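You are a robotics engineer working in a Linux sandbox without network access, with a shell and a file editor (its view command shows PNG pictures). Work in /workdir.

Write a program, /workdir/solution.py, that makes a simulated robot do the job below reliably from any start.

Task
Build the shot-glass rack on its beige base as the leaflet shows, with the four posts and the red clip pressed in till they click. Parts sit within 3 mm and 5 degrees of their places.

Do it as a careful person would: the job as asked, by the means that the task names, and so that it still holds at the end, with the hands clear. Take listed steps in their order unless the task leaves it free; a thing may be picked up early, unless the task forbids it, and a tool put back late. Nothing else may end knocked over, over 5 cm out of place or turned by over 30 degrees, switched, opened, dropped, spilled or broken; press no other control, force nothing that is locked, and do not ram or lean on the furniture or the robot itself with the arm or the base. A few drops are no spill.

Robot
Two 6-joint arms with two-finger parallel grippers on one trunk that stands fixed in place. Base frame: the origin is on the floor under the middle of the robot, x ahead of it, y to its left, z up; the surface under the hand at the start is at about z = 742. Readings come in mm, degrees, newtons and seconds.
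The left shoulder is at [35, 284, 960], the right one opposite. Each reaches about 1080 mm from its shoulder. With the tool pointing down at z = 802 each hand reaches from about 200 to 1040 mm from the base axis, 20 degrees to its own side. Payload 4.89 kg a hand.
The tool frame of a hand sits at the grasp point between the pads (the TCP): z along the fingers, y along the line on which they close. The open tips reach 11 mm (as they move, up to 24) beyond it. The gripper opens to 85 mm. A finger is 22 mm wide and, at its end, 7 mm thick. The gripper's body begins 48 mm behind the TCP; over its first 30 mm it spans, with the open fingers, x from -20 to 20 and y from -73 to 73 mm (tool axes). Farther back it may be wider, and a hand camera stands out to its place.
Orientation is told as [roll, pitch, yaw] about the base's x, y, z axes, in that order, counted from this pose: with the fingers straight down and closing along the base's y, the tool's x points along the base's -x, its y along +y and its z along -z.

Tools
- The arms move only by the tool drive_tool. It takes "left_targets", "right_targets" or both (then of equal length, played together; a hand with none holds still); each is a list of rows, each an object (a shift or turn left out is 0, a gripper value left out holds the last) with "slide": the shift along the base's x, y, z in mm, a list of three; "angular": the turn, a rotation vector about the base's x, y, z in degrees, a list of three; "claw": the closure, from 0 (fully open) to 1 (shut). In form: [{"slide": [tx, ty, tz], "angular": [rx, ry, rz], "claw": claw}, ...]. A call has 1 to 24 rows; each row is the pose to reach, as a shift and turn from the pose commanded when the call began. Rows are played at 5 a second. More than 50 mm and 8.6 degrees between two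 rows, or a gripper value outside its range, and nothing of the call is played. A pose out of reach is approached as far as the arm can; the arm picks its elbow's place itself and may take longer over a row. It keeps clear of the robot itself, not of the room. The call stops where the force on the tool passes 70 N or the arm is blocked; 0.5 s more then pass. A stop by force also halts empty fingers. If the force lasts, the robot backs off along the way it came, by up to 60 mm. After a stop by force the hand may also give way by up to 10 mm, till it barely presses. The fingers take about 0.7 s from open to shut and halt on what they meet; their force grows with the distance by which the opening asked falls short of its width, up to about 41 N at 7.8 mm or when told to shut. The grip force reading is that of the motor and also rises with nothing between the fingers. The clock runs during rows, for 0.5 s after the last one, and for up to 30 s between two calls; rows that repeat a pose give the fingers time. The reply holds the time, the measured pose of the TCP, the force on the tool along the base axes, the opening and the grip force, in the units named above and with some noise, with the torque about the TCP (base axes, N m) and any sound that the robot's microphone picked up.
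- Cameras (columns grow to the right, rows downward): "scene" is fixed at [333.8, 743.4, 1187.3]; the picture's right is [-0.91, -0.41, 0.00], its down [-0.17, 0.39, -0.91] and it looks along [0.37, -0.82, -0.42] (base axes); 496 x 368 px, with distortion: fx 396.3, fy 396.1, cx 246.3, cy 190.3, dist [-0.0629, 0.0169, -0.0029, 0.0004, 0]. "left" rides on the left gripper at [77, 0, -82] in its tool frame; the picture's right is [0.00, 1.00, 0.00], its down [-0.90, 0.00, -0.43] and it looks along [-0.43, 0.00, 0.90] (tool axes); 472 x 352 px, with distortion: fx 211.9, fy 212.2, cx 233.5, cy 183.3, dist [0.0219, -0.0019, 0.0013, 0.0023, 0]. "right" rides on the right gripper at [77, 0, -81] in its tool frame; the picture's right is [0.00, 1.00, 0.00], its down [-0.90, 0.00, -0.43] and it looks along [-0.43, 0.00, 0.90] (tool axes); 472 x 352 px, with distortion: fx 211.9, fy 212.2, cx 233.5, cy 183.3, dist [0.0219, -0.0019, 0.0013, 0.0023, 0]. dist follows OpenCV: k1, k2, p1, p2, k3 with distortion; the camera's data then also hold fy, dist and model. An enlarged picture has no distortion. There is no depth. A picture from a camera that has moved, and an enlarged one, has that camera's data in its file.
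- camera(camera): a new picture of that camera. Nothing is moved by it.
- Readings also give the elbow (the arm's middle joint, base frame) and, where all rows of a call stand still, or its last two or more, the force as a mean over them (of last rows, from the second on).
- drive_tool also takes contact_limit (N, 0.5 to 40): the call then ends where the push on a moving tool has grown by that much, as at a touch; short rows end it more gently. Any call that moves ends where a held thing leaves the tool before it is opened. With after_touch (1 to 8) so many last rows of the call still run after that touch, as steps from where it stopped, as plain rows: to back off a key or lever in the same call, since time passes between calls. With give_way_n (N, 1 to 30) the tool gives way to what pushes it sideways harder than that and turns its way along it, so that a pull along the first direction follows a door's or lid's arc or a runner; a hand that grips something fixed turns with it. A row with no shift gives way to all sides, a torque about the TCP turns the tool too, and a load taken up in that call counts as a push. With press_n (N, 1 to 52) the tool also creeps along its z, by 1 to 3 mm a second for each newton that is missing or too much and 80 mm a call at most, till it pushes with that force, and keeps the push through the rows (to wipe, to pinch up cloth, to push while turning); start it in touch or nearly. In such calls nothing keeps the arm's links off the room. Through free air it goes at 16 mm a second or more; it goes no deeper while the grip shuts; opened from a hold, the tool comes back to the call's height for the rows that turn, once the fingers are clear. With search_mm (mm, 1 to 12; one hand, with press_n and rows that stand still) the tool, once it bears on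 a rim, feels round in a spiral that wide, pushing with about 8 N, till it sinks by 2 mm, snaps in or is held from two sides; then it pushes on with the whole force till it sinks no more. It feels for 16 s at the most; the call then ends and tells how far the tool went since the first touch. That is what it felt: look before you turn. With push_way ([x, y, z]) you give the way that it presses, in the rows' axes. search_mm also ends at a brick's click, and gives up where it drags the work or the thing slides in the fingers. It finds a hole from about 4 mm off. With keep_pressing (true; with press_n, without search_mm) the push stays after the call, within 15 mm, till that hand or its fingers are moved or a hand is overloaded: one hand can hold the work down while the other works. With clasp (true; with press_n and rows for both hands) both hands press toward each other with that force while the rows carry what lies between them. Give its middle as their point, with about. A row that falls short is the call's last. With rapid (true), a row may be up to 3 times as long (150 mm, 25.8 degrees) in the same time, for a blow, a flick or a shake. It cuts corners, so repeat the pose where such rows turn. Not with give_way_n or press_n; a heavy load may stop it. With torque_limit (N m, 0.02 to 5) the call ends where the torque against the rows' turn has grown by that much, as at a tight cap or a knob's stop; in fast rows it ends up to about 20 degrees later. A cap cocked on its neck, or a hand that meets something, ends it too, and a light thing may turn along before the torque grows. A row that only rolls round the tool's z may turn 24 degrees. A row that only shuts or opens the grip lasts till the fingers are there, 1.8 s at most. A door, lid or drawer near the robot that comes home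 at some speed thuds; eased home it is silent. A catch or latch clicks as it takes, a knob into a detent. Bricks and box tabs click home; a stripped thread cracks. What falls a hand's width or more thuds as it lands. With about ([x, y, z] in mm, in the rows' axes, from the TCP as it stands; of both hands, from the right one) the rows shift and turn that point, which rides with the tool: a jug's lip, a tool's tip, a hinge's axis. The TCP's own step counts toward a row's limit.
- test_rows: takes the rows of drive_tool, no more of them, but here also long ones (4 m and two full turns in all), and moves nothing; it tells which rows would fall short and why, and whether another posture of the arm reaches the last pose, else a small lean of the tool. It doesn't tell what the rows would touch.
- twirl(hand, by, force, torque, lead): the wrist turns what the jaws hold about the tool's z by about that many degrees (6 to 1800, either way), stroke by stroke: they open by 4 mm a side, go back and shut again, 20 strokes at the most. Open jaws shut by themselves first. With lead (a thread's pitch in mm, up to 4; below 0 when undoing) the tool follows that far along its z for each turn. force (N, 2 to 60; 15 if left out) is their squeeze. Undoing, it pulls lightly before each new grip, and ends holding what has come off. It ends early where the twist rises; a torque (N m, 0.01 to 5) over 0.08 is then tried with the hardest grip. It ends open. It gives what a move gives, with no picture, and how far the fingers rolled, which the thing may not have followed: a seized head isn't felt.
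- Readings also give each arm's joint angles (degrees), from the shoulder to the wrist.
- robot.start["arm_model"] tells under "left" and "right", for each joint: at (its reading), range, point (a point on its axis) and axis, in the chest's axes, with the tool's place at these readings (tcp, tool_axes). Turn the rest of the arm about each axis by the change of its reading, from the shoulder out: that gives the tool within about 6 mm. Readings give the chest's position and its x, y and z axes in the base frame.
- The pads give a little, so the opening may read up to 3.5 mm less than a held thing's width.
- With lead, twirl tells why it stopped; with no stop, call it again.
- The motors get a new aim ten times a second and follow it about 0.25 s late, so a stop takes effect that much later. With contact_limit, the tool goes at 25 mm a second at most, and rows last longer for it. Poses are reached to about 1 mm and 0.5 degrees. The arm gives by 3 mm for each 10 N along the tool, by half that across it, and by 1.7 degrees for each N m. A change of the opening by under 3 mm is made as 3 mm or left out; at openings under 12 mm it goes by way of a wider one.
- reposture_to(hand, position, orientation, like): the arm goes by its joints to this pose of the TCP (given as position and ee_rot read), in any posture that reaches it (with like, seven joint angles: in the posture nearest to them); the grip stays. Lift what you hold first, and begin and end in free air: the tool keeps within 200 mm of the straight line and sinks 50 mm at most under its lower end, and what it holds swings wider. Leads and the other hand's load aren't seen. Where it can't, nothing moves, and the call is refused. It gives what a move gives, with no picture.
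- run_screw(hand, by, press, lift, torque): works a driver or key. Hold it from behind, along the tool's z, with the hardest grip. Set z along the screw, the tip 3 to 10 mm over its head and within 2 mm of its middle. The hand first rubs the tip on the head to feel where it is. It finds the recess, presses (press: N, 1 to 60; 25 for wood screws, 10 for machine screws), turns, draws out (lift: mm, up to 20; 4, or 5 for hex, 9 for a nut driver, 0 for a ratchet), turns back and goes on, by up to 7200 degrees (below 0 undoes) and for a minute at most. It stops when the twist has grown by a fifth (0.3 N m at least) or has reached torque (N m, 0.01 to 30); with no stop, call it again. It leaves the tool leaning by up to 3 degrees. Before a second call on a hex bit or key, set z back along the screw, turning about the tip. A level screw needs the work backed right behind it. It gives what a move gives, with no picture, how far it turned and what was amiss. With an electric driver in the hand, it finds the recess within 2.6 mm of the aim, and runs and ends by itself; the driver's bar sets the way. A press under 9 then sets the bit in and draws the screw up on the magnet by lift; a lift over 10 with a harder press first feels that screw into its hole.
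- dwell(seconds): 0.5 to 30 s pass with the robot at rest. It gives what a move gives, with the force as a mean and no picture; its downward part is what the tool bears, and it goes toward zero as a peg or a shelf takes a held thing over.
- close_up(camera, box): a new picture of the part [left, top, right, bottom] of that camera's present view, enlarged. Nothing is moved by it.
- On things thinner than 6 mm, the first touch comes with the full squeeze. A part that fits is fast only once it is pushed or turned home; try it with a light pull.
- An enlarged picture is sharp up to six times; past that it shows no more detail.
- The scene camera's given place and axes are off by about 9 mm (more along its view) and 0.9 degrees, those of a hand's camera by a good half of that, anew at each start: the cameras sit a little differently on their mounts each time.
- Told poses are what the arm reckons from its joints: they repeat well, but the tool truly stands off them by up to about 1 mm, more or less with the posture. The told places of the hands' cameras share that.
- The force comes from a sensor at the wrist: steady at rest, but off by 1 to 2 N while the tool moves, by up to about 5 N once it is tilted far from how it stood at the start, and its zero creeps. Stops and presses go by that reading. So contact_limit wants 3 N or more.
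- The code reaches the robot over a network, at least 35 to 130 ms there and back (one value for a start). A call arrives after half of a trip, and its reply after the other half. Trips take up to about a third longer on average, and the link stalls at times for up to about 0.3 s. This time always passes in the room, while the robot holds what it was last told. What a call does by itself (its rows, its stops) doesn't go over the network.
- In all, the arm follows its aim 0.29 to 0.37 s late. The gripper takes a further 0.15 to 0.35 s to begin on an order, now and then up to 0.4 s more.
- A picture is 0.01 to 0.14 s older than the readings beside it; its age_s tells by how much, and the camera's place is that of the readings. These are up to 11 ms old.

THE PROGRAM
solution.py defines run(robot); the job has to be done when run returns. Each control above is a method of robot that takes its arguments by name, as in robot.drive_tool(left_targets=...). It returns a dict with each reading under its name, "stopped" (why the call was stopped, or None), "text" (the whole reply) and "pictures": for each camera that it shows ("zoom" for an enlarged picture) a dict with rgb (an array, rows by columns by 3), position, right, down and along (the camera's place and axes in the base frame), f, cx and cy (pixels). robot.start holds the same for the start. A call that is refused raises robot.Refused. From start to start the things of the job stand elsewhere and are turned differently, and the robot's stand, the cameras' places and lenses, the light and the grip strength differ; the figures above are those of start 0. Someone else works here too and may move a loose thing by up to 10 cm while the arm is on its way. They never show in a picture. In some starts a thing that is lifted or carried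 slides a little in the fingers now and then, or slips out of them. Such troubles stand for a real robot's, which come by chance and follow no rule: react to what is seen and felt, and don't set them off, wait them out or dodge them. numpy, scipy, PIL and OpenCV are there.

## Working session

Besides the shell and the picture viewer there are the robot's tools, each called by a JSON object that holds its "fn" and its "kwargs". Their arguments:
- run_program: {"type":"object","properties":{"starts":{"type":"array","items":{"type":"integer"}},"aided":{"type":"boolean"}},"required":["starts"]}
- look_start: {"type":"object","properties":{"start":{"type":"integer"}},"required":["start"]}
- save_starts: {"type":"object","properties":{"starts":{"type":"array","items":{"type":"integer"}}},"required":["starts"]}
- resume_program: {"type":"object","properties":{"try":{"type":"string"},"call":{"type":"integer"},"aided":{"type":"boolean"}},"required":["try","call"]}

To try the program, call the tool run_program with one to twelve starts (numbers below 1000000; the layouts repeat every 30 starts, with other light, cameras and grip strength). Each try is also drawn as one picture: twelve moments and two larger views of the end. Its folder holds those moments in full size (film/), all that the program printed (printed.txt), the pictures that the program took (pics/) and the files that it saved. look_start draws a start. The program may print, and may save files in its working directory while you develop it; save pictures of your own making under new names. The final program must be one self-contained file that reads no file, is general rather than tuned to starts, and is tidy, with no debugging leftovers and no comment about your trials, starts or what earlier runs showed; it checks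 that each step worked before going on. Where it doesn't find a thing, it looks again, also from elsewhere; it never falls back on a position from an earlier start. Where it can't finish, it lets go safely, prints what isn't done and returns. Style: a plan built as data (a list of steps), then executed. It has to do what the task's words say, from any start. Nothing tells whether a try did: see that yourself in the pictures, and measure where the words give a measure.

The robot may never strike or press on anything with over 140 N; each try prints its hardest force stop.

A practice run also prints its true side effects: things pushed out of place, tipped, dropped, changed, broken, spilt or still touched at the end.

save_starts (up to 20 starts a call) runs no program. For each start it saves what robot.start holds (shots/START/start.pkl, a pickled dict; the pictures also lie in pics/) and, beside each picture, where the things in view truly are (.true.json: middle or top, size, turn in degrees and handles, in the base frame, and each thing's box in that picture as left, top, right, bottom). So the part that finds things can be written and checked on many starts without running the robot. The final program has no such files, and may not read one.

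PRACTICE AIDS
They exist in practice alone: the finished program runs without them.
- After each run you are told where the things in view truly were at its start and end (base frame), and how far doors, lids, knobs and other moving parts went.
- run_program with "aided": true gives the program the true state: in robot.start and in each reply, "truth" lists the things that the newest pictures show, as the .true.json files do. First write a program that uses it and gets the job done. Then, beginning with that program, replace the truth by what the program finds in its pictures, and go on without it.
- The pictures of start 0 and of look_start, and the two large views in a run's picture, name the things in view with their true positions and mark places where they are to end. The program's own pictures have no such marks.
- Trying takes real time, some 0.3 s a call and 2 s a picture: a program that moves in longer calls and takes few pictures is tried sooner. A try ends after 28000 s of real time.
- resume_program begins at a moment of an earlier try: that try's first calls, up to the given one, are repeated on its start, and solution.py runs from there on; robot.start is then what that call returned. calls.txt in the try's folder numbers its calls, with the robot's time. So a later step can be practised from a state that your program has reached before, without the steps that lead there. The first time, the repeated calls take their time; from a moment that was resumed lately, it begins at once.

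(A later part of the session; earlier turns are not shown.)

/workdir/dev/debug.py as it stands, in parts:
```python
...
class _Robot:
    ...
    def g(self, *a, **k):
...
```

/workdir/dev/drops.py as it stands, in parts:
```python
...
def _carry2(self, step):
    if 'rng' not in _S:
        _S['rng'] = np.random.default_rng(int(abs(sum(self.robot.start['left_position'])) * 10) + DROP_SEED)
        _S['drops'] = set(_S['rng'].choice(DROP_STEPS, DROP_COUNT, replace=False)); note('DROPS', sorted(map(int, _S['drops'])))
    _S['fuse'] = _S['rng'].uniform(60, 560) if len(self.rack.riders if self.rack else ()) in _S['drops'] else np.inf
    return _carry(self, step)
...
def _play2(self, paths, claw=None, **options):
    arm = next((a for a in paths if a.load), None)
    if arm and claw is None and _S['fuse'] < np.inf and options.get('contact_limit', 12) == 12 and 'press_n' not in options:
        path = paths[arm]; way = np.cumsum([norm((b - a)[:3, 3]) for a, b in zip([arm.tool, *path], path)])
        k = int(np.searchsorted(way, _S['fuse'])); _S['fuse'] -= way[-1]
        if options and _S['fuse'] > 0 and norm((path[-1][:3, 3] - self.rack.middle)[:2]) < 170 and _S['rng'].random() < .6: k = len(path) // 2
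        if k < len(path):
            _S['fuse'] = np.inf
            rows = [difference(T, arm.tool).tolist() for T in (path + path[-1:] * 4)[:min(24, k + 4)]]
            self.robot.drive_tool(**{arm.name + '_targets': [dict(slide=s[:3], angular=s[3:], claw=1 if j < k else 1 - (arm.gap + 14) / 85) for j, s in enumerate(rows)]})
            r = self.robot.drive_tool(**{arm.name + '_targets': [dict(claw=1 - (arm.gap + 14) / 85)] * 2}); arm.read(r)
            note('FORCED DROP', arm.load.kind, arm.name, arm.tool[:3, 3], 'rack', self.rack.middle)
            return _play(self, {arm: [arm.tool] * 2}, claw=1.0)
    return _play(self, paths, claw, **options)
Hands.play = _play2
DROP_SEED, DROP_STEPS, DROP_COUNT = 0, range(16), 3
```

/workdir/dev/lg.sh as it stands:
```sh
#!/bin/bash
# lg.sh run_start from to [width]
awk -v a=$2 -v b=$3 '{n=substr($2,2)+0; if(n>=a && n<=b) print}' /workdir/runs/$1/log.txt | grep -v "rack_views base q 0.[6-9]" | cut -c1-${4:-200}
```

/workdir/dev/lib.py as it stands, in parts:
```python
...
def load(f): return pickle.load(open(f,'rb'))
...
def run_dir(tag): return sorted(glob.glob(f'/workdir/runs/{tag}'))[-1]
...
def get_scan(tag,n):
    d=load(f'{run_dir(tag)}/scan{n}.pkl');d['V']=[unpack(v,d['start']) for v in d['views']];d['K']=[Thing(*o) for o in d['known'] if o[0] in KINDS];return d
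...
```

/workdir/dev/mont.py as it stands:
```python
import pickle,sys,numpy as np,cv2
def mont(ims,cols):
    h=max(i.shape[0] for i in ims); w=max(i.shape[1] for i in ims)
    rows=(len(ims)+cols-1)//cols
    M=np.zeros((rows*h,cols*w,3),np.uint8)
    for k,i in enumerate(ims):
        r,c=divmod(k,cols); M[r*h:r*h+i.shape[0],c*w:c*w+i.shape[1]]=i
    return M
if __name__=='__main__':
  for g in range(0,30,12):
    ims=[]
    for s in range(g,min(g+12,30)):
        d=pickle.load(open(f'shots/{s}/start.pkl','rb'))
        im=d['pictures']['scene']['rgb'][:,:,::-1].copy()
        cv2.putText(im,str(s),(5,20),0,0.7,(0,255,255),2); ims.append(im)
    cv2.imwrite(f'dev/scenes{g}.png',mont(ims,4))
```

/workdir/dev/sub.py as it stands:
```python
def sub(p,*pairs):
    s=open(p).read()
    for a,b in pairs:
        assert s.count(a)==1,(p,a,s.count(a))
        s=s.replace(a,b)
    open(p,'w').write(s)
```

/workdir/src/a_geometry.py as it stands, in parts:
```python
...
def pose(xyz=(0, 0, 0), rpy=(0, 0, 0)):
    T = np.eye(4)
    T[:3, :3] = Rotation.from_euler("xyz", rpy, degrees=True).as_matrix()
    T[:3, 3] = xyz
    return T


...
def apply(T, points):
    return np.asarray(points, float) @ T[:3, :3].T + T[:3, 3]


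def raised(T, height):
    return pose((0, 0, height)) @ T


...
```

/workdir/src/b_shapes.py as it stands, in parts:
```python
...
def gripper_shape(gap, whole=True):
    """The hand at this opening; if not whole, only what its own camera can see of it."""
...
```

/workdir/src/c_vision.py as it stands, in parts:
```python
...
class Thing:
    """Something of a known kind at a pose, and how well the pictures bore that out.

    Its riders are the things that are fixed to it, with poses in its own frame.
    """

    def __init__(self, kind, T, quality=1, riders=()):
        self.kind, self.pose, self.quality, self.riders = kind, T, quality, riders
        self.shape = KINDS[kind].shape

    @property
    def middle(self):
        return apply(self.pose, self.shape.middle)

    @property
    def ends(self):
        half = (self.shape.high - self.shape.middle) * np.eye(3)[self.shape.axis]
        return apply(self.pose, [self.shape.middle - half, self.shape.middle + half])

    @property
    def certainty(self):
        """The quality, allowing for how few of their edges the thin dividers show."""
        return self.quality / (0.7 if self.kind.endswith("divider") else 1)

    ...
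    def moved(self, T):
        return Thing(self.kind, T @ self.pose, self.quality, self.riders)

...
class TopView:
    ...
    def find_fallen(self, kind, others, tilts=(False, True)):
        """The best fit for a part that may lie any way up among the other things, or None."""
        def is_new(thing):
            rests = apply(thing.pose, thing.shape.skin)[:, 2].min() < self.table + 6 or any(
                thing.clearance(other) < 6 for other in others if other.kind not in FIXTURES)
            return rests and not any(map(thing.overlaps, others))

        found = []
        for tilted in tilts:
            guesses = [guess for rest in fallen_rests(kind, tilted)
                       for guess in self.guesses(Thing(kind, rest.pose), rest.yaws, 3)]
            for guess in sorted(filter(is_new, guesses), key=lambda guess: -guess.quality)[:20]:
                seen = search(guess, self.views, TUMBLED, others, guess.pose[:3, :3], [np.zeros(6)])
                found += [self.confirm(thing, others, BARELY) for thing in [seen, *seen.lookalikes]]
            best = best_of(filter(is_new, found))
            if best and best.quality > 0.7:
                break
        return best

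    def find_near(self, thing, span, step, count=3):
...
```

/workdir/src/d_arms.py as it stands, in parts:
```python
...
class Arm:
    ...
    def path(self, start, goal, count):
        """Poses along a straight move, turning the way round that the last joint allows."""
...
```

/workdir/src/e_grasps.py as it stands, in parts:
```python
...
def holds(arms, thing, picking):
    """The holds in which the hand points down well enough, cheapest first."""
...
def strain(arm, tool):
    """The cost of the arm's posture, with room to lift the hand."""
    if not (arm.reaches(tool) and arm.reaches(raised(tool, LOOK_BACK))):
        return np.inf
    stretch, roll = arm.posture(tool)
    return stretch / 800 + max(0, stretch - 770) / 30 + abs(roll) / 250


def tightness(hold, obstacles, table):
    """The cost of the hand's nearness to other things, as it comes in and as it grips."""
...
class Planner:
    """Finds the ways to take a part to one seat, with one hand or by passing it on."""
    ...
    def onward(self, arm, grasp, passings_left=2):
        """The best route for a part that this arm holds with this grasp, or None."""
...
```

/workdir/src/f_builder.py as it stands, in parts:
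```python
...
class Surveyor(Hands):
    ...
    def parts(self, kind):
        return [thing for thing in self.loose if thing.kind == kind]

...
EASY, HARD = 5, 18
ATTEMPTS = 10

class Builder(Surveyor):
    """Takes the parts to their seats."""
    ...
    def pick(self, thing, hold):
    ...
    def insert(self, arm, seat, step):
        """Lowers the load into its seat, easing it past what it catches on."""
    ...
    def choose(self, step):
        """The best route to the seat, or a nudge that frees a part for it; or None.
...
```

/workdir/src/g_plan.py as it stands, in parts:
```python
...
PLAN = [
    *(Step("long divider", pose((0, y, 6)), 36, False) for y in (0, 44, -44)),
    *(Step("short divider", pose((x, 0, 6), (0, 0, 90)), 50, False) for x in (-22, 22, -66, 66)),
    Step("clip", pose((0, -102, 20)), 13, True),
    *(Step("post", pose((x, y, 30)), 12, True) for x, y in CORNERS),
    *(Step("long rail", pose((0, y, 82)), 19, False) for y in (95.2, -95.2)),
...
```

```bash
cd /workdir && for f in runs/01[1-6]*/log.txt; do grep -B4 "left the tool" $f | grep -E "left the tool|claw|1.00 gap|place|hand_over|pick " | cut -c1-120 | sed "s|^|$(echo $f | cut -c6-16) |"; done | cut -c1-150; ls -d runs/01[1-6]* | wc -l
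```

```text
011_start6/   163 #102 pick short divider 
011_start6/   174 #108   fit022 pick short divider q 0.71 [-3.   0.2  0.   0.  -0.   0.1]
011_start6/   180 #111     R {} 1.00 gap 4.00 F [-0.1, -0.8, 0.8] z 802.40 
011_start6/   181 #112     R {}  gap 0.00 F [-0.9, -1.1, 0.2] z 872.20 stopped in row 3 (right hand): the held thing left the tool; 
011_start8/   134 #83 pick long divider 
011_start8/   144 #89   fit018 pick long divider q 0.71 [-0.4 -0.3  0.   0.   0.   0.1]
011_start8/   150 #92     R {} 1.00 gap 3.80 F [0.1, -0.4, 0.3] z 801.60 
011_start8/   151 #93     R {}  gap 0.00 F [-0.3, -0.5, 0.0] z 871.80 stopped in row 3 (right hand): the held thing left the tool; t
012_start12   816 #409     R {}  gap 0.00 F [0.2, 0.6, 0.5] z 874.00 stopped in row 2 (right hand): the held thing left the tool; th
012_start17    57 #39 pick long divider 
012_start17    64 #43   fit001 pick long divider q 0.93 [0.7 0.6 0.  0.  0.  0. ]
012_start17    72 #46     R {} 1.00 gap 4.10 F [-0.6, 0.6, 0.6] z 802.50 
012_start17    73 #47     R {}  gap 0.00 F [-0.1, 0.0, 0.2] z 872.60 stopped in row 3 (right hand): the held thing left the tool; th
012_start19   459 #271 pick post 
012_start19   469 #273     L {}  gap 0.00 F [0.3, -0.2, 0.6] z 1071.20 heard: thud | stopped in row 17 (left hand): the held thing l
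012_start19   469 #273 TROUBLE stopped in row 17 (left hand): the held thing left the tool; the commanded pose is now the measured o
013_start12   214 #125 pick short divider 
013_start12   225 #131   fit029 pick short divider q 0.42 [-0.2  0.6 -0.  -0.   0.   0. ]
013_start12   232 #134     R {} 1.00 gap 4.10 F [-0.3, -0.3, 0.2] z 802.00 
013_start12   233 #135     R {}  gap 0.00 F [-0.4, 0.4, -0.5] z 872.60 stopped in row 3 (right hand): the held thing left the tool; 
013_start12   365 #209 pick short divider 
013_start12   377 #215   fit044 pick short divider q 0.75 [ 0.2  0.7 -0.  -0.  -0.  -0.1]
013_start12   384 #218     R {} 1.00 gap 4.10 F [-0.2, 0.4, 0.4] z 801.70 
013_start12   385 #219     R {}  gap 0.00 F [0.1, 0.3, -0.3] z 871.60 stopped in row 3 (right hand): the held thing left the tool; t
013_start8/   245 #147 pick short divider 
013_start8/   256 #153   fit036 pick short divider q 0.42 [ 0.  -0.  -0.  -0.  -0.  -0.1]
013_start8/   262 #156     R {} 1.00 gap 3.80 F [0.3, 0.0, 0.5] z 801.40 
013_start8/   263 #157     R {}  gap 0.00 F [-0.3, 0.4, -0.8] z 871.60 stopped in row 3 (right hand): the held thing left the tool; 
014_start11   108 #62 pick long divider 
014_start11   119 #68   fit011 pick long divider q 0.82 [ 1.1  0.9  0.  -0.   0.   0. ]
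014_start11   126 #71     R {} 1.00 gap 4.00 F [-0.5, 0.4, 0.5] z 801.80 
014_start11   127 #72     R {}  gap 0.00 F [-0.1, 1.0, 0.2] z 871.40 stopped in row 3 (right hand): the held thing left the tool; th
014_start11   329 #193 pick short divider 
014_start11   340 #199   fit043 pick short divider q 0.83 [ 0.4 -0.5 -0.   0.  -0.   0. ]
014_start11   347 #202     R {} 1.00 gap 4.00 F [-0.2, 0.0, 0.9] z 801.50 
014_start11   348 #203     R {}  gap 0.00 F [-0.3, -0.2, 0.2] z 871.50 stopped in row 3 (right hand): the held thing left the tool; 
014_start11   460 #267   fit054 pick short divider q 0.83 [-2.4 -0.7  0.   0.   0.   0.7]
014_start11   466 #270     R {} 1.00 gap 4.00 F [-0.4, 0.6, 1.2] z 801.50 
014_start11   467 #271 place  short divider
014_start11   470 #273     R {}  gap 0.00 F [-0.9, -0.2, 0.5] z 880.40 stopped in row 5 (right hand): the held thing left the tool; 
015_start21    86 #43   fit001 pick long divider q 0.71 [-0.2 -0.9  0.   0.   0.   0.2]
015_start21    92 #46     R {} 1.00 gap 4.10 F [0.2, 0.2, 1.0] z 801.80 
015_start21    93 #47     R {}  gap 0.00 F [-0.8, 0.3, 0.5] z 872.00 stopped in row 3 (right hand): the held thing left the tool; th
015_start21   419 #240   fit056 pick clip q 0.89 [-1.1 -0.3  0.   0.  -0.   1.3]
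015_start21   425 #243     R {} 1.00 gap 6.10 F [-0.5, 0.3, 0.9] z 792.10 
015_start21   427 #244     R {}  gap 0.00 F [-0.1, 0.1, 0.4] z 862.00 stopped in row 3 (right hand): the held thing left the tool; t
015_start23   343 #187   fit052 pick short divider q 0.81 [ 0.1 -0.8 -0.   0.  -0.  -0.1]
015_start23   349 #190     R {} 1.00 gap 4.00 F [0.1, -0.7, 0.1] z 801.60 
015_start23   351 #191     R {}  gap 0.00 F [-0.1, 0.3, -1.0] z 872.20 stopped in row 3 (right hand): the held thing left the tool; 
015_start24   298 #167   fit041 pick short divider q 0.53 [ 0.5 -0.3  0.   0.   0.  -0.1]
015_start24   304 #170     R {} 1.00 gap 3.80 F [0.1, -0.8, 0.1] z 802.00 
015_start24   305 #171     R {}  gap 0.00 F [0.3, -0.2, -0.6] z 872.60 stopped in row 3 (right hand): the held thing left the tool; 
015_start27   866 #449   fit105 pick short rail q 0.95 [-0.7 -0.4 -0.   0.   0.   0.1]
015_start27   872 #452     L {} 1.00 gap 22.00 F [-0.4, -0.9, 0.7] z 766.60 
015_start27   874 #453 place  short rail
015_start27   875 #454     L {}  gap 0.00 F [-0.3, -0.9, 0.1] z 846.70 stopped in row 1 (left hand): the held thing left the tool; t
016_start29  1212 #582   fit088 pick post q 0.86 [-0.  -1.   0.  -0.   0.   0.1]
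016_start29  1212 #582   fit089 pick post q 0.67 [ 0.1  0.   0.   0.  -0.   0.2]
016_start29  1219 #585     R {} 1.00 gap 19.50 F [0.0, 0.8, 1.2] z 765.90 
016_start29  1220 #586     R {}  gap 0.00 F [0.4, 0.1, 0.3] z 835.40 stopped in row 3 (right hand): the held thing left the tool; th
016_start6/  1434 #672   fit110 pick post q 0.83 [-0.7 -0.5 -0.  -0.  -0.  -0.2]
016_start6/  1434 #672   fit111 pick post q 0.57 [-0.  -0.1 -0.   0.   0.  -0.9]
016_start6/  1441 #675     L {} 1.00 gap 8.00 F [0.7, -0.4, 1.5] z 824.30 
016_start6/  1442 #676     L {}  gap 0.00 F [0.3, -0.4, 0.9] z 894.10 stopped in row 3 (left hand): the held thing left the tool; th
52
```

```bash
cd /workdir && dev/lg.sh 016_start11 164 275 330 | head -24; cat > dev/t33.py <<'EOF'
from lib import *
def builder(tag,n):
    d=get_scan(tag,n);b=Builder(types.SimpleNamespace(start=d['start']))
    k=len(d['seated']);b.rack=d['K'][0];b.rack.riders=tuple(Thing(*o) for o in d['seated']);b.loose=d['K'][1+k:]
    b.table=load(f'{run_dir(tag)}/scan0.pkl')['known'][0][1][2,3]
    return b,PLAN[k],d
if __name__=='__main__':
    b,step,d=builder(sys.argv[1],int(sys.argv[2]))
    seat=Thing(step.kind,b.rack.pose@step.seat);P=Planner(b.arms,seat,b.rack,b.loose,b.table,[])
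    print('places',[(a.name,g.width,round(r.cost,1)) for (a,g),r in P.places.items()])
    for t in b.parts(step.kind):
        print(t.middle,t.pose[2,:3],'low',apply(t.pose,t.shape.skin)[:,2].min()-b.table)
        obs=[o for o in P.obstacles if o is not t]
        for h in holds(b.arms,t,True)[:400]:
            tool=h.part@h.tool
            if h.cost<2.2: print('  ',h.arm.name,h.grasp.width,h.opening,'%.1f strain %.1f tight %.1f tipz %.1f'%(h.cost,strain(h.arm,tool),tightness(h,obs,b.table),apply(tool,gripper_shape(h.opening).skin)[:,2].min()-b.table),(lambda r:r and round(r.cost,1))(P.onward(h.arm,h.grasp)))
EOF
python3 dev/t33.py 016_start11 1 | head -30
```

```text
  299 #164     R {} 1.00 gap 0.00 F [-0.6, -0.5, 0.4] z 910.60 
  299 #164 TROUBLE the short divider slipped out of the jaws
  305 #167 survey short divider
  315 #187 find_lost
  315 #187 examine short divider
  355 #195 lost short divider True [464.7 -80.  742.7] 1 [0. 1. 0.] [([463.0, -80.0, 743.0], 90, 37.0)]
  355 #195 base [600.2  87.6 740.8] 0.52 ccli 76 (734 -102); dhol 76 (572 -270); llea 100 (943 20); lrai 73 (655 333); lrai 68 (666 222); nnei 100 (765 574); ppos 88 (795 69); ppos 77 (790 19); ppos 61 (757 -243); ppos 57 (819 207); phol 81 (792 44); sdiv 100 (465 -80); sdiv 54 (585 -202); srai 62 (670 388); srai 61 (670 276);
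  355 #195   route short divider [464.7 -80.  742.7] 1 None
  355 #195   route [ 10.6 -13.9   0. ] short divider [464.7 -80.  742.7] 1 None
  355 #195   route [ 18.1 -23.9   0. ] short divider [464.7 -80.  742.7] 1 None
  355 #195   route [ 30.2 -39.8   0. ] short divider [464.7 -80.  742.7] 1 None
  355 #195 TROUBLE no short divider is found that the hands can take to its seat
  374 #197 survey short divider
  383 #217 find_lost
  383 #217 examine short divider
  424 #225 lost short divider False [464.7 -80.  742.7] 1 [0. 1. 0.] [([463.0, -80.0, 743.0], 90, 37.0)]
  424 #225 base [601.6  88.1 740.8] 0.66 ccli 80 (734 -102); dhol 83 (573 -269); llea 100 (943 20); lrai 76 (653 333); lrai 69 (665 220); nnei 100 (765 574); ppos 76 (789 18); ppos 75 (820 208); ppos 73 (794 68); ppos 63 (757 -243); phol 81 (791 43); sdiv 38 (583 -203); sdiv 100 (465 -80); srai 68 (670 277); srai 65 (670 388);
  424 #225   route short divider [464.7 -79.9 742.7] 1 None
  424 #225   route [ 10.6 -13.9   0. ] short divider [464.7 -79.9 742.7] 1 None
  424 #225   route [ 18.2 -23.9   0. ] short divider [464.7 -79.9 742.7] 1 None
  424 #225   route [ 30.3 -39.8   0. ] short divider [464.7 -79.9 742.7] 1 None
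  424 #225 pick short divider 
  434 #228     R {'contact_limit': 12}  gap 19.40 F [0.0, 0.1, 1.1] z 872.30 
  434 #229   fit040 pick short divider q 0.83 [-2.6 -0.8 -0.   0.  -0.   0.7]
places [('left', 4, np.float64(1.7)), ('right', 4, np.float64(1.6)), ('left', 4, np.float64(1.7)), ('right', 4, np.float64(1.6)), ('left', 4, np.float64(1.7)), ('right', 4, np.float64(1.6)), ('left', 4, np.float64(2.1)), ('right', 4, np.float64(2.0)), ('left', 4, np.float64(2.1)), ('right', 4, np.float64(2.0)), ('left', 4, np.float64(2.2)), ('right', 4, np.float64(2.0)), ('left', 4, np.float64(3.5)), ('right', 4, np.float64(3.3)), ('left', 4, np.float64(3.6)), ('right', 4, np.float64(3.4)), ('left', 4, np.float64(3.6)), ('right', 4, np.float64(3.5))]
[464.72 -79.97 742.72] [0.02 1.   0.01] low -1.945471586871804
   left 50 62 1.0 strain 1.1 tight inf tipz -2.8 6.3
   right 50 62 1.0 strain 1.1 tight inf tipz -2.8 5.8
   left 50 62 1.0 strain 1.0 tight inf tipz -2.8 6.3
   right 50 62 1.0 strain 0.5 tight inf tipz -2.8 5.8
   left 50 62 1.5 strain 1.1 tight inf tipz -2.8 6.3
   right 50 62 1.5 strain 1.1 tight inf tipz -2.8 5.8
   left 50 62 1.5 strain 1.1 tight inf tipz -2.7 6.3
   right 50 62 1.5 strain 1.1 tight inf tipz -2.7 5.8
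   left 50 62 1.5 strain 1.0 tight inf tipz -2.7 6.3
   right 50 62 1.5 strain 0.5 tight inf tipz -2.7 5.8
   left 50 62 1.5 strain 1.0 tight inf tipz -2.8 6.3
   right 50 62 1.5 strain 0.5 tight inf tipz -2.8 5.8
   left 50 57 1.8 strain 1.1 tight inf tipz -3.9 6.3
   right 50 57 1.8 strain 1.1 tight inf tipz -3.9 5.8
   left 50 57 1.8 strain 1.0 tight inf tipz -3.9 6.3
   right 50 57 1.8 strain 0.5 tight inf tipz -3.9 5.8
   left 50 62 1.8 strain 1.1 tight inf tipz -0.3 6.3
   right 50 62 1.8 strain 1.1 tight inf tipz -0.3 5.8
   left 50 62 1.8 strain 1.0 tight inf tipz -0.3 6.3
   right 50 62 1.8 strain 0.5 tight inf tipz -0.3 5.8
   left 50 62 2.0 strain 1.1 tight inf tipz -2.8 6.3
   right 50 62 2.0 strain inf tight inf tipz -2.8 5.8
   left 50 62 2.0 strain 1.1 tight inf tipz -2.7 6.3
   right 50 62 2.0 strain 1.1 tight inf tipz -2.7 5.8
   left 50 62 2.0 strain 1.0 tight inf tipz -2.7 6.3
   right 50 62 2.0 strain 0.5 tight inf tipz -2.7 5.8
   left 50 62 2.0 strain 1.0 tight inf tipz -2.8 6.3
   right 50 62 2.0 strain 0.5 tight inf tipz -2.8 5.8
```

```bash
cd /workdir && for s in 28 29 5; do grep -c "heard: snap" runs/016_start$s/log.txt; done; dev/lg.sh 016_start28 222 262 170 | grep -v "route \[" | head -24; dev/lg.sh 016_start5 148 312 150 | grep -E "nudge|limit|route short|pick|lost" | head -40
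```

```text
5
5
5
  426 #222 lost short divider True [ 656.3 -188.4  764.5] 1 [ 0.  1. -0.] [([655.0, -188.0, 763.0], 90, 23.0), ([683.0, -291.0, 771.0], 0, 12.0)]
  426 #222 base [572.4  71.4 741.3] 0.70 ccli 79 (816 -122); dhol 29 (691 -324); llea 100 (952 25); lrai 75 (665 325); lrai 61 (616 225); nnei 100 (765 575); ppos 79 (746
  426 #222   route short divider [ 656.3 -188.4  764.5] 1 7.3 right0 w50 open62 > left0
  426 #222 pick short divider 
  450 #225     R {'contact_limit': 12}  gap 62.40 F [0.0, 0.1, -0.3] z 849.70 
  450 #226   fit037 pick short divider q 0.84 [-0.6  0.  -0.  -0.  -0.   0.2]
  455 #228     R {'contact_limit': 5}  gap 62.40 F [0.8, 0.4, 0.1] z 779.00 
  457 #229     R {} 1.00 gap 50.00 F [0.7, 0.6, 0.4] z 779.10 
  459 #230 hand_over 
  467 #236   fit038 measure_load short divider q 0.81 [ 0.3  0.   1.8 -0.5 -0.8  0.3]
  472 #238     L {'contact_limit': 5}  gap 20.00 F [0.3, -1.6, -2.9] z 998.90 
  474 #239     L {} 1.00 gap 4.10 F [0.5, -1.7, -2.7] z 998.90 
  477 #241 place  short divider
  486 #244     L {'contact_limit': 12}  gap 4.10 F [1.4, -0.1, 0.5] z 867.10 
  490 #247   fit041 measure_load short divider q 0.68 [ 1.1  0.   0.6 -0.2  0.1  0.1]
  495 #249     L {'contact_limit': 6}  gap 4.10 F [1.0, -1.4, 4.0] z 804.00 
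  495 #249 left [-0.  -0.4 -0.   0.1 -0.1 -0. ]
  499 #253   fit044 seated_part short divider q 0.64 [-0.3  0.1 -0.2  0.1 -0.1  0.1]
  499 #253 seated 0.64 0.48 [ 0.3  0.1  0.2 -0.1 -0.1 -0.1]
  499 #253 pick short divider 
  513 #258     R {'contact_limit': 12}  gap 20.00 F [-0.1, -0.3, 0.0] z 872.00 
  513 #259   fit045 pick short divider q 0.83 [ 0.  -0.1 -0.  -0.  -0.  -0.4]
  518 #261     R {'contact_limit': 5}  gap 20.00 F [0.0, 0.3, 0.5] z 802.80 
  520 #262     R {} 1.00 gap 4.10 F [0.3, 0.1, 0.5] z 802.80 
  277 #148 lost short divider True [ 651.7 -242.8  767. ] 1 [-0.1  0.8  0.5] [([652.0, -244.0, 767.0], 58, -2.0), ([679.0, -376.0, 771.0], 0, 10.0)]
  277 #148   route short divider [ 651.7 -242.8  767. ] 1 11.5 right33 w50 open62 > left0
  277 #148 nudge  10.99 [ 653.5 -279.5  773.6] [-1.6 33.4  0. ] False
  318 #151     R {'contact_limit': 12}  gap 0.00 F [0.0, -0.9, 0.0] z 799.10 
  320 #152     R {'contact_limit': 5}  gap 0.00 F [-0.3, 0.0, 0.4] z 773.50 
  322 #153     R {'contact_limit': 8}  gap 0.00 F [-0.2, -1.3, 2.6] z 774.80 stopped in row 7 (right hand): touch
  342 #179 find_lost
  379 #187 lost short divider True [ 653.3 -235.5  768.1] 1 [-0.1  0.8  0.6] [([653.0, -236.0, 768.0], 55, -5.0), ([680.0, -373.0, 771.0], 0, 10.0)]
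  379 #187   route short divider [ 653.3 -235.5  768.1] 1 12.1 right35 w50 open62 > left0
  379 #187 nudge  11.44 [ 652.9 -271.5  773.7] [ 0.4 32.2  0. ] False
  419 #190     R {'contact_limit': 12}  gap 0.00 F [-0.5, -0.6, 0.0] z 799.30 
  422 #191     R {'contact_limit': 5}  gap 0.00 F [0.8, -0.9, 0.3] z 773.60 
  423 #192     R {'contact_limit': 8}  gap 0.00 F [0.1, -0.2, 0.1] z 774.60 stopped in row 5 (right hand): touch
  443 #218 find_lost
  481 #226 lost short divider False [ 653.3 -235.5  768.1] 1 [-0.1  0.8  0.6] [([653.0, -232.0, 769.0], 51, -5.0), ([681.0, -367.0, 771.0], 0, 11.0)]
  481 #226   route short divider [ 654.  -231.1  768.1] 1 12.3 right35 w50 open62 > left0
  481 #226 nudge  11.79 [ 653.9 -267.2  773.7] [ 0.  32.2  0. ] False
  494 #229     R {'contact_limit': 12}  gap 0.00 F [0.2, -0.1, 0.4] z 799.20 
  497 #230     R {'contact_limit': 5}  gap 0.00 F [0.2, -0.2, -0.1] z 772.80 
  500 #231     R {'contact_limit': 8}  gap 0.00 F [0.0, -0.3, 0.1] z 773.20 
  521 #257 find_lost
  560 #265 lost short divider False [ 654.  -231.1  768.1] 1 [-0.1  0.8  0.6] [([651.0, -221.0, 767.0], 0, -6.0), ([681.0, -367.0, 771.0], 0, 11.0)]
  560 #265   route short divider [ 649.5 -220.7  771.5] 1 5.8 right0 w4 open20  right0
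  560 #265 pick short divider 
  572 #268     R {'contact_limit': 12}  gap 20.00 F [0.0, 0.2, 0.9] z 879.70 
  572 #269   fit023 pick short divider q 0.29 [ 4.4 -0.8  0.   0.   0.   0. ]
  577 #271     R {'contact_limit': 5}  gap 20.00 F [-0.2, -0.5, -0.7] z 819.00 stopped in row 12 (right hand): touch
  597 #297 find_lost
  637 #305 lost short divider False [ 649.5 -220.7  771.5] 1 [-0. -0.  1.] [([651.0, -221.0, 767.0], 0, -6.0), ([681.0, -367.0, 771.0], 0, 11.0)]
  637 #305 pick short divider 
  650 #309     L {'contact_limit': 12}  gap 20.00 F [0.4, 0.2, 0.9] z 873.00 
  650 #310   fit024 pick short divider q 0.83 [ 9.7  0.1 -0.  -0.  -0.  -0.2]
  655 #312     L {'contact_limit': 5}  gap 20.00 F [0.0, 0.9, 0.3] z 802.20 
```

```bash
cd /workdir && python3 - <<'EOF'
import sys; sys.path.insert(0,'dev')
from sub import sub
sub('src/c_vision.py',
("""    @property
    def certainty(self):""","""    @property
    def bottom(self):
        return apply(self.pose, self.shape.skin)[:, 2].min()

    @property
    def certainty(self):"""),
("""            rests = apply(thing.pose, thing.shape.skin)[:, 2].min() < self.table + 6 or any(
""","""            rests = thing.bottom < self.table + 6 or any(
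"""),
("""            if best and best.quality > 0.7:
                break
        return best
""","""            if best and best.quality > 0.7:
                break
        return best and best.moved(pose((0, 0, max(0, self.table - best.bottom))))
"""))
sub('src/f_builder.py',("ATTEMPTS = 10","ATTEMPTS = 13"))
sub('dev/drops.py',("uniform(60, 560)","uniform(45, 170)"),("0, range(16), 3","1, range(16), 5"),
("        if options and _S['fuse'] > 0 and norm((path[-1][:3, 3] - self.rack.middle)[:2]) < 170 and _S['rng'].random() < .6: k = len(path) // 2\n",""))
EOF
python3 - <<'EOF'
import sys; sys.path.insert(0,'/workdir/dev')
from lib import *
from t33 import builder
b,step,d=builder('016_start11',1)
t=[t for t in b.parts(step.kind) if abs(t.pose[2,2])<.5][0]
t.pose=raised(t.pose,b.table-t.bottom);b.lost=t
r=b.choose(step);tool=r.pick.part@r.pick.tool;print(r.cost,r.pick.opening,apply(tool,gripper_shape(r.pick.opening).skin)[:,2].min()-b.table)
EOF
dev/build.sh dev/debug.py dev/drops.py && python3 -c "import solution" && rm -f log.txt; df -h /workdir | tail -1
```

```text
8.111568147417705 62 1.6690356015622
/dev/vda        252G  8.4G   73G  11% /
```

{"fn": "run_program", "kwargs": {"starts": [11,15,2,10,6,14,18,24], "aided": true}}

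```text
start 11: the program ran to its end; ended at 1562 s after 794 calls; force stops 0; side effects: none; picture: runs/017_start11/film.png
truly, at the start (base frame, mm): glass rack base middle [600.0, 83.0, 762.0], turned 2.0 degrees; long divider middle [590.0, -170.0, 771.0], turned -11.0 degrees; long divider middle [577.0, -237.0, 771.0], turned -11.0 degrees; long divider middle [558.0, -337.0, 771.0], turned -11.0 degrees; short divider middle [584.0, -203.0, 771.0], turned -11.0 degrees; short divider middle [571.0, -270.0, 771.0], turned -11.0 degrees; short divider middle [564.0, -303.0, 771.0], turned -11.0 degrees; short divider middle [551.0, -370.0, 771.0], turned -11.0 degrees; long rail middle [665.0, 221.0, 749.0], turned 0.0 degrees; short rail middle [669.0, 276.0, 749.0], turned 3.0 degrees; long rail middle [653.0, 334.0, 749.0], turned -178.0 degrees; short rail middle [668.0, 387.0, 749.0], turned -4.0 degrees; corner post middle [818.0, 208.0, 751.0], turned -128.0 degrees; corner post middle [793.0, 68.0, 783.0], turned -96.0 degrees; corner post middle [788.0, 18.0, 783.0], turned -96.0 degrees; corner post middle [755.0, -243.0, 751.0], turned 55.0 degrees
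truly, at the end (base frame, mm): glass rack base middle [603.0, 85.0, 762.0], turned 3.0 degrees; long divider middle [601.0, 132.0, 772.0], turned 3.0 degrees; long divider middle [605.0, 44.0, 772.0], turned 3.0 degrees; long divider middle [603.0, 88.0, 772.0], turned 3.0 degrees; short divider middle [669.0, 92.0, 773.0], turned 93.0 degrees; short divider middle [537.0, 84.0, 773.0], turned 93.0 degrees; short divider middle [625.0, 89.0, 773.0], turned 93.0 degrees; short divider middle [581.0, 87.0, 773.0], turned 93.0 degrees; long rail middle [597.0, 183.0, 832.0], turned 3.0 degrees; short rail middle [719.0, 95.0, 831.0], turned 93.0 degrees; long rail middle [608.0, -7.0, 832.0], turned -177.0 degrees; short rail middle [486.0, 81.0, 831.0], turned -87.0 degrees; corner post middle [715.0, 189.0, 807.0], turned 144.0 degrees; corner post middle [491.0, -13.0, 807.0], turned -108.0 degrees; corner post middle [481.0, 176.0, 807.0], turned 47.0 degrees; corner post middle [725.0, 0.0, 807.0], turned -116.0 degrees

start 15: the program ran to its end; ended at 1864 s after 973 calls; force stops 0; side effects: none; picture: runs/017_start15/film.png
truly, at the start (base frame, mm): glass rack base middle [576.0, 38.0, 762.0], turned 167.0 degrees; long divider middle [633.0, -182.0, 771.0], turned -16.0 degrees; long divider middle [615.0, -248.0, 771.0], turned -16.0 degrees; long divider middle [588.0, -346.0, 771.0], turned -16.0 degrees; short divider middle [624.0, -215.0, 771.0], turned -16.0 degrees; short divider middle [606.0, -280.0, 771.0], turned -16.0 degrees; short divider middle [597.0, -313.0, 771.0], turned -16.0 degrees; short divider middle [578.0, -379.0, 771.0], turned -16.0 degrees; long rail middle [658.0, 222.0, 749.0], turned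 -3.0 degrees; short rail middle [655.0, 273.0, 749.0], turned 0.0 degrees; long rail middle [634.0, 323.0, 749.0], turned 3.0 degrees; short rail middle [607.0, 389.0, 749.0], turned -1.0 degrees; corner post middle [849.0, 308.0, 750.0], turned 23.0 degrees; corner post middle [815.0, -179.0, 751.0], turned -104.0 degrees; corner post middle [816.0, -288.0, 751.0], turned 122.0 degrees; corner post middle [819.0, 222.0, 751.0], turned 94.0 degrees
truly, at the end (base frame, mm): glass rack base middle [575.0, 40.0, 762.0], turned 168.0 degrees; long divider middle [574.0, 37.0, 772.0], turned -12.0 degrees; long divider middle [583.0, 80.0, 772.0], turned -12.0 degrees; long divider middle [565.0, -6.0, 772.0], turned -12.0 degrees; short divider middle [509.0, 50.0, 773.0], turned 78.0 degrees; short divider middle [639.0, 24.0, 773.0], turned 78.0 degrees; short divider middle [552.0, 41.0, 773.0], turned 78.0 degrees; short divider middle [596.0, 33.0, 773.0], turned 78.0 degrees; long rail middle [593.0, 130.0, 832.0], turned -12.0 degrees; short rail middle [459.0, 60.0, 831.0], turned -101.0 degrees; long rail middle [555.0, -57.0, 832.0], turned -12.0 degrees; short rail middle [689.0, 13.0, 831.0], turned -102.0 degrees; corner post middle [440.0, -33.0, 807.0], turned 164.0 degrees; corner post middle [669.0, -80.0, 807.0], turned 59.0 degrees; corner post middle [708.0, 106.0, 807.0], turned -101.0 degrees; corner post middle [479.0, 153.0, 807.0], turned -146.0 degrees

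start 2: the program ran to its end; ended at 1381 s after 722 calls; force stops 0; side effects: none; picture: runs/017_start2/film.png
truly, at the start (base frame, mm): glass rack base middle [554.0, 102.0, 762.0], turned -8.0 degrees; long divider middle [581.0, -59.0, 771.0], turned 2.0 degrees; long divider middle [582.0, -127.0, 771.0], turned 2.0 degrees; long divider middle [585.0, -229.0, 771.0], turned 2.0 degrees; short divider middle [582.0, -93.0, 771.0], turned 2.0 degrees; short divider middle [583.0, -161.0, 771.0], turned 2.0 degrees; short divider middle [584.0, -195.0, 771.0], turned 2.0 degrees; short divider middle [586.0, -263.0, 771.0], turned 2.0 degrees; long rail middle [543.0, 319.0, 749.0], turned -2.0 degrees; short rail middle [605.0, 373.0, 749.0], turned 0.0 degrees; long rail middle [586.0, 420.0, 749.0], turned 2.0 degrees; short rail middle [682.0, 469.0, 749.0], turned 0.0 degrees; corner post middle [788.0, 291.0, 751.0], turned 25.0 degrees; corner post middle [638.0, 257.0, 751.0], turned -1.0 degrees; corner post middle [758.0, -65.0, 751.0], turned 126.0 degrees; corner post middle [813.0, 402.0, 750.0], turned -10.0 degrees
truly, at the end (base frame, mm): glass rack base middle [553.0, 104.0, 762.0], turned -7.0 degrees; long divider middle [553.0, 107.0, 772.0], turned -7.0 degrees; long divider middle [559.0, 151.0, 772.0], turned -7.0 degrees; long divider middle [547.0, 64.0, 772.0], turned -7.0 degrees; short divider middle [618.0, 99.0, 773.0], turned 83.0 degrees; short divider middle [488.0, 116.0, 773.0], turned 83.0 degrees; short divider middle [575.0, 105.0, 773.0], turned 83.0 degrees; short divider middle [531.0, 111.0, 773.0], turned 83.0 degrees; long rail middle [566.0, 202.0, 832.0], turned -7.0 degrees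; short rail middle [670.0, 92.0, 831.0], turned 82.0 degrees; long rail middle [541.0, 13.0, 832.0], turned -7.0 degrees; short rail middle [437.0, 123.0, 831.0], turned 83.0 degrees; corner post middle [657.0, -2.0, 807.0], turned -35.0 degrees; corner post middle [425.0, 28.0, 807.0], turned -68.0 degrees; corner post middle [449.0, 217.0, 807.0], turned 23.0 degrees; corner post middle [681.0, 186.0, 807.0], turned 72.0 degrees

start 10: the program ran to its end; ended at 2130 s after 993 calls; force stops 0; side effects: none; picture: runs/017_start10/film.png
truly, at the start (base frame, mm): glass rack base middle [642.0, 50.0, 762.0], turned -88.0 degrees; long divider middle [608.0, -150.0, 771.0], turned 22.0 degrees; long divider middle [634.0, -213.0, 771.0], turned 22.0 degrees; long divider middle [673.0, -307.0, 771.0], turned 22.0 degrees; short divider middle [621.0, -181.0, 771.0], turned 22.0 degrees; short divider middle [647.0, -244.0, 771.0], turned 22.0 degrees; short divider middle [660.0, -276.0, 771.0], turned 22.0 degrees; short divider middle [686.0, -338.0, 771.0], turned 22.0 degrees; long rail middle [634.0, 224.0, 749.0], turned 3.0 degrees; short rail middle [655.0, 273.0, 749.0], turned 0.0 degrees; long rail middle [641.0, 335.0, 749.0], turned 1.0 degrees; short rail middle [665.0, 378.0, 749.0], turned -2.0 degrees; corner post middle [856.0, 296.0, 750.0], turned 102.0 degrees; corner post middle [806.0, -80.0, 751.0], turned 58.0 degrees; corner post middle [828.0, 145.0, 751.0], turned 92.0 degrees; corner post middle [791.0, 14.0, 783.0], turned -90.0 degrees
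truly, at the end (base frame, mm): glass rack base middle [642.0, 52.0, 762.0], turned -87.0 degrees; long divider middle [645.0, 52.0, 772.0], turned 93.0 degrees; long divider middle [601.0, 50.0, 772.0], turned -87.0 degrees; long divider middle [689.0, 54.0, 772.0], turned 93.0 degrees; short divider middle [644.0, 74.0, 773.0], turned 3.0 degrees; short divider middle [648.0, -14.0, 773.0], turned 3.0 degrees; short divider middle [645.0, 30.0, 773.0], turned 3.0 degrees; short divider middle [642.0, 118.0, 773.0], turned 3.0 degrees; long rail middle [740.0, 56.0, 832.0], turned -87.0 degrees; short rail middle [650.0, -65.0, 831.0], turned 3.0 degrees; long rail middle [549.0, 48.0, 832.0], turned -88.0 degrees; short rail middle [640.0, 169.0, 831.0], turned 3.0 degrees; corner post middle [555.0, -69.0, 807.0], turned -13.0 degrees; corner post middle [544.0, 164.0, 807.0], turned 159.0 degrees; corner post middle [745.0, -61.0, 807.0], turned 115.0 degrees; corner post middle [734.0, 173.0, 807.0], turned -56.0 degrees

start 6: the program ran to its end; ended at 1345 s after 740 calls; force stops 0; side effects: none; picture: runs/017_start6/film.png
truly, at the start (base frame, mm): glass rack base middle [580.0, 4.0, 762.0], turned -94.0 degrees; long divider middle [526.0, -186.0, 771.0], turned -1.0 degrees; long divider middle [524.0, -254.0, 771.0], turned -1.0 degrees; long divider middle [522.0, -356.0, 771.0], turned -1.0 degrees; short divider middle [525.0, -220.0, 771.0], turned -1.0 degrees; short divider middle [523.0, -288.0, 771.0], turned -1.0 degrees; short divider middle [523.0, -322.0, 771.0], turned -1.0 degrees; short divider middle [521.0, -390.0, 771.0], turned -1.0 degrees; long rail middle [615.0, 171.0, 749.0], turned 0.0 degrees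; short rail middle [621.0, 223.0, 749.0], turned 1.0 degrees; long rail middle [705.0, 266.0, 749.0], turned -2.0 degrees; short rail middle [675.0, 356.0, 749.0], turned 8.0 degrees; corner post middle [741.0, 139.0, 751.0], turned -13.0 degrees; corner post middle [743.0, 50.0, 783.0], turned -90.0 degrees; corner post middle [745.0, -305.0, 751.0], turned 62.0 degrees; corner post middle [743.0, -50.0, 783.0], turned -90.0 degrees
truly, at the end (base frame, mm): glass rack base middle [582.0, 3.0, 762.0], turned -93.0 degrees; long divider middle [585.0, 3.0, 772.0], turned 87.0 degrees; long divider middle [541.0, 5.0, 772.0], turned 87.0 degrees; long divider middle [629.0, 0.0, 772.0], turned 87.0 degrees; short divider middle [581.0, -63.0, 773.0], turned -3.0 degrees; short divider middle [584.0, -19.0, 773.0], turned -3.0 degrees; short divider middle [586.0, 25.0, 773.0], turned -3.0 degrees; short divider middle [588.0, 69.0, 773.0], turned -3.0 degrees; long rail middle [680.0, -3.0, 832.0], turned -93.0 degrees; short rail middle [578.0, -115.0, 831.0], turned -3.0 degrees; long rail middle [490.0, 7.0, 832.0], turned -93.0 degrees; short rail middle [591.0, 120.0, 831.0], turned -3.0 degrees; corner post middle [496.0, 125.0, 807.0], turned 124.0 degrees; corner post middle [686.0, 115.0, 807.0], turned -93.0 degrees; corner post middle [673.0, -119.0, 807.0], turned -127.0 degrees; corner post middle [484.0, -109.0, 807.0], turned 113.0 degrees

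start 14: the program ran to its end; ended at 1307 s after 609 calls; force stops 0; side effects: none; picture: runs/017_start14/film.png
truly, at the start (base frame, mm): glass rack base middle [551.0, 144.0, 762.0], turned -102.0 degrees; long divider middle [568.0, -71.0, 771.0], turned -1.0 degrees; long divider middle [567.0, -139.0, 771.0], turned -1.0 degrees; long divider middle [565.0, -241.0, 771.0], turned -1.0 degrees; short divider middle [568.0, -105.0, 771.0], turned -1.0 degrees; short divider middle [566.0, -173.0, 771.0], turned -1.0 degrees; short divider middle [566.0, -207.0, 771.0], turned -1.0 degrees; short divider middle [565.0, -275.0, 771.0], turned -1.0 degrees; long rail middle [615.0, 321.0, 749.0], turned 0.0 degrees; short rail middle [600.0, 373.0, 749.0], turned 3.0 degrees; long rail middle [542.0, 421.0, 749.0], turned -3.0 degrees; short rail middle [567.0, 484.0, 749.0], turned -6.0 degrees; corner post middle [799.0, 377.0, 750.0], turned 70.0 degrees; corner post middle [743.0, 200.0, 783.0], turned -90.0 degrees; corner post middle [753.0, 284.0, 751.0], turned -17.0 degrees; corner post middle [716.0, -155.0, 751.0], turned -79.0 degrees
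truly, at the end (base frame, mm): glass rack base middle [551.0, 144.0, 762.0], turned -102.0 degrees; long divider middle [597.0, 135.0, 773.0], turned 78.0 degrees; long divider middle [554.0, 144.0, 773.0], turned 78.0 degrees; long divider middle [580.0, -219.0, 778.0], turned -1.0 degrees; short divider middle [569.0, -67.0, 771.0], turned -1.0 degrees; short divider middle [567.0, -135.0, 771.0], turned -1.0 degrees; short divider middle [566.0, -169.0, 771.0], turned -1.0 degrees; short divider middle [565.0, -238.0, 772.0], turned -1.0 degrees; long rail middle [615.0, 321.0, 749.0], turned 0.0 degrees; short rail middle [600.0, 373.0, 749.0], turned 3.0 degrees; long rail middle [542.0, 421.0, 749.0], turned -3.0 degrees; short rail middle [567.0, 484.0, 749.0], turned -6.0 degrees; corner post middle [799.0, 377.0, 750.0], turned 70.0 degrees; corner post middle [743.0, 200.0, 783.0], turned -90.0 degrees; corner post middle [753.0, 284.0, 751.0], turned -17.0 degrees; corner post middle [716.0, -155.0, 751.0], turned -79.0 degrees
Stopped because the fingers met something on their way to the long divider. Not fitted: long divider, short divider, short divider, short divider, short divider, clip, post, post, post, post, long rail, long rail, short rail, short rail

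start 18: the program ran to its end; ended at 1535 s after 767 calls; force stops 0; side effects: none; picture: runs/017_start18/film.png
truly, at the start (base frame, mm): glass rack base middle [596.0, -65.0, 762.0], turned -93.0 degrees; long divider middle [609.0, -263.0, 771.0], turned -13.0 degrees; long divider middle [594.0, -329.0, 771.0], turned -13.0 degrees; long divider middle [571.0, -429.0, 771.0], turned -13.0 degrees; short divider middle [601.0, -296.0, 771.0], turned -13.0 degrees; short divider middle [586.0, -363.0, 771.0], turned -13.0 degrees; short divider middle [578.0, -396.0, 771.0], turned -13.0 degrees; short divider middle [563.0, -462.0, 771.0], turned -13.0 degrees; long rail middle [665.0, 121.0, 749.0], turned 0.0 degrees; short rail middle [690.0, 169.0, 749.0], turned 1.0 degrees; long rail middle [600.0, 218.0, 749.0], turned 0.0 degrees; short rail middle [611.0, 286.0, 749.0], turned -1.0 degrees; corner post middle [779.0, 82.0, 751.0], turned -6.0 degrees; corner post middle [809.0, 237.0, 751.0], turned 110.0 degrees; corner post middle [777.0, -343.0, 751.0], turned 115.0 degrees; corner post middle [763.0, -192.0, 751.0], turned 90.0 degrees
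truly, at the end (base frame, mm): glass rack base middle [603.0, -68.0, 762.0], turned -93.0 degrees; long divider middle [562.0, -66.0, 772.0], turned 87.0 degrees; long divider middle [651.0, -71.0, 772.0], turned 87.0 degrees; long divider middle [607.0, -68.0, 772.0], turned 87.0 degrees; short divider middle [605.0, -276.0, 772.0], turned -12.0 degrees; short divider middle [610.0, -2.0, 797.0], turned 177.0 degrees; short divider middle [608.0, -46.0, 773.0], turned -3.0 degrees; short divider middle [605.0, -90.0, 773.0], turned -3.0 degrees; long rail middle [665.0, 121.0, 749.0], turned 0.0 degrees; short rail middle [690.0, 169.0, 749.0], turned 1.0 degrees; long rail middle [600.0, 218.0, 749.0], turned 0.0 degrees; short rail middle [611.0, 286.0, 749.0], turned -1.0 degrees; corner post middle [779.0, 82.0, 751.0], turned -6.0 degrees; corner post middle [809.0, 237.0, 751.0], turned 110.0 degrees; corner post middle [777.0, -343.0, 751.0], turned 115.0 degrees; corner post middle [763.0, -192.0, 751.0], turned 90.0 degrees
Stopped because the short divider is not to be seen in its seat. Not fitted: short divider, short divider, clip, post, post, post, post, long rail, long rail, short rail, short rail

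start 24: the program ran to its end; ended at 1871 s after 867 calls; force stops 0; side effects: none; picture: runs/017_start24/film.png
truly, at the start (base frame, mm): glass rack base middle [585.0, 159.0, 762.0], turned -89.0 degrees; long divider middle [642.0, -73.0, 771.0], turned 11.0 degrees; long divider middle [654.0, -140.0, 771.0], turned 11.0 degrees; long divider middle [673.0, -240.0, 771.0], turned 11.0 degrees; short divider middle [648.0, -106.0, 771.0], turned 11.0 degrees; short divider middle [661.0, -173.0, 771.0], turned 11.0 degrees; short divider middle [667.0, -206.0, 771.0], turned 11.0 degrees; short divider middle [680.0, -273.0, 771.0], turned 11.0 degrees; long rail middle [665.0, 330.0, 749.0], turned 1.0 degrees; short rail middle [655.0, 373.0, 749.0], turned 0.0 degrees; long rail middle [727.0, 426.0, 749.0], turned 174.0 degrees; short rail middle [655.0, 477.0, 749.0], turned 0.0 degrees; corner post middle [804.0, 285.0, 751.0], turned -19.0 degrees; corner post middle [782.0, 193.0, 783.0], turned -91.0 degrees; corner post middle [781.0, 143.0, 783.0], turned -91.0 degrees; corner post middle [826.0, 114.0, 751.0], turned 87.0 degrees
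truly, at the end (base frame, mm): glass rack base middle [585.0, 161.0, 762.0], turned -89.0 degrees; long divider middle [544.0, 160.0, 772.0], turned -89.0 degrees; long divider middle [632.0, 161.0, 772.0], turned 91.0 degrees; long divider middle [588.0, 161.0, 772.0], turned 91.0 degrees; short divider middle [666.0, -94.0, 743.0], turned 13.0 degrees; short divider middle [587.0, 183.0, 773.0], turned 1.0 degrees; short divider middle [674.0, -251.0, 763.0], turned 25.0 degrees; short divider middle [588.0, 138.0, 773.0], turned 1.0 degrees; long rail middle [665.0, 330.0, 749.0], turned 1.0 degrees; short rail middle [655.0, 373.0, 749.0], turned 0.0 degrees; long rail middle [727.0, 426.0, 749.0], turned 174.0 degrees; short rail middle [655.0, 477.0, 749.0], turned 0.0 degrees; corner post middle [804.0, 285.0, 751.0], turned -19.0 degrees; corner post middle [782.0, 193.0, 783.0], turned -91.0 degrees; corner post middle [781.0, 143.0, 783.0], turned -91.0 degrees; corner post middle [826.0, 114.0, 751.0], turned 87.0 degrees
Stopped because the fingers met something on their way to the short divider. Not fitted: short divider, short divider, clip, post, post, post, post, long rail, long rail, short rail, short rail
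```

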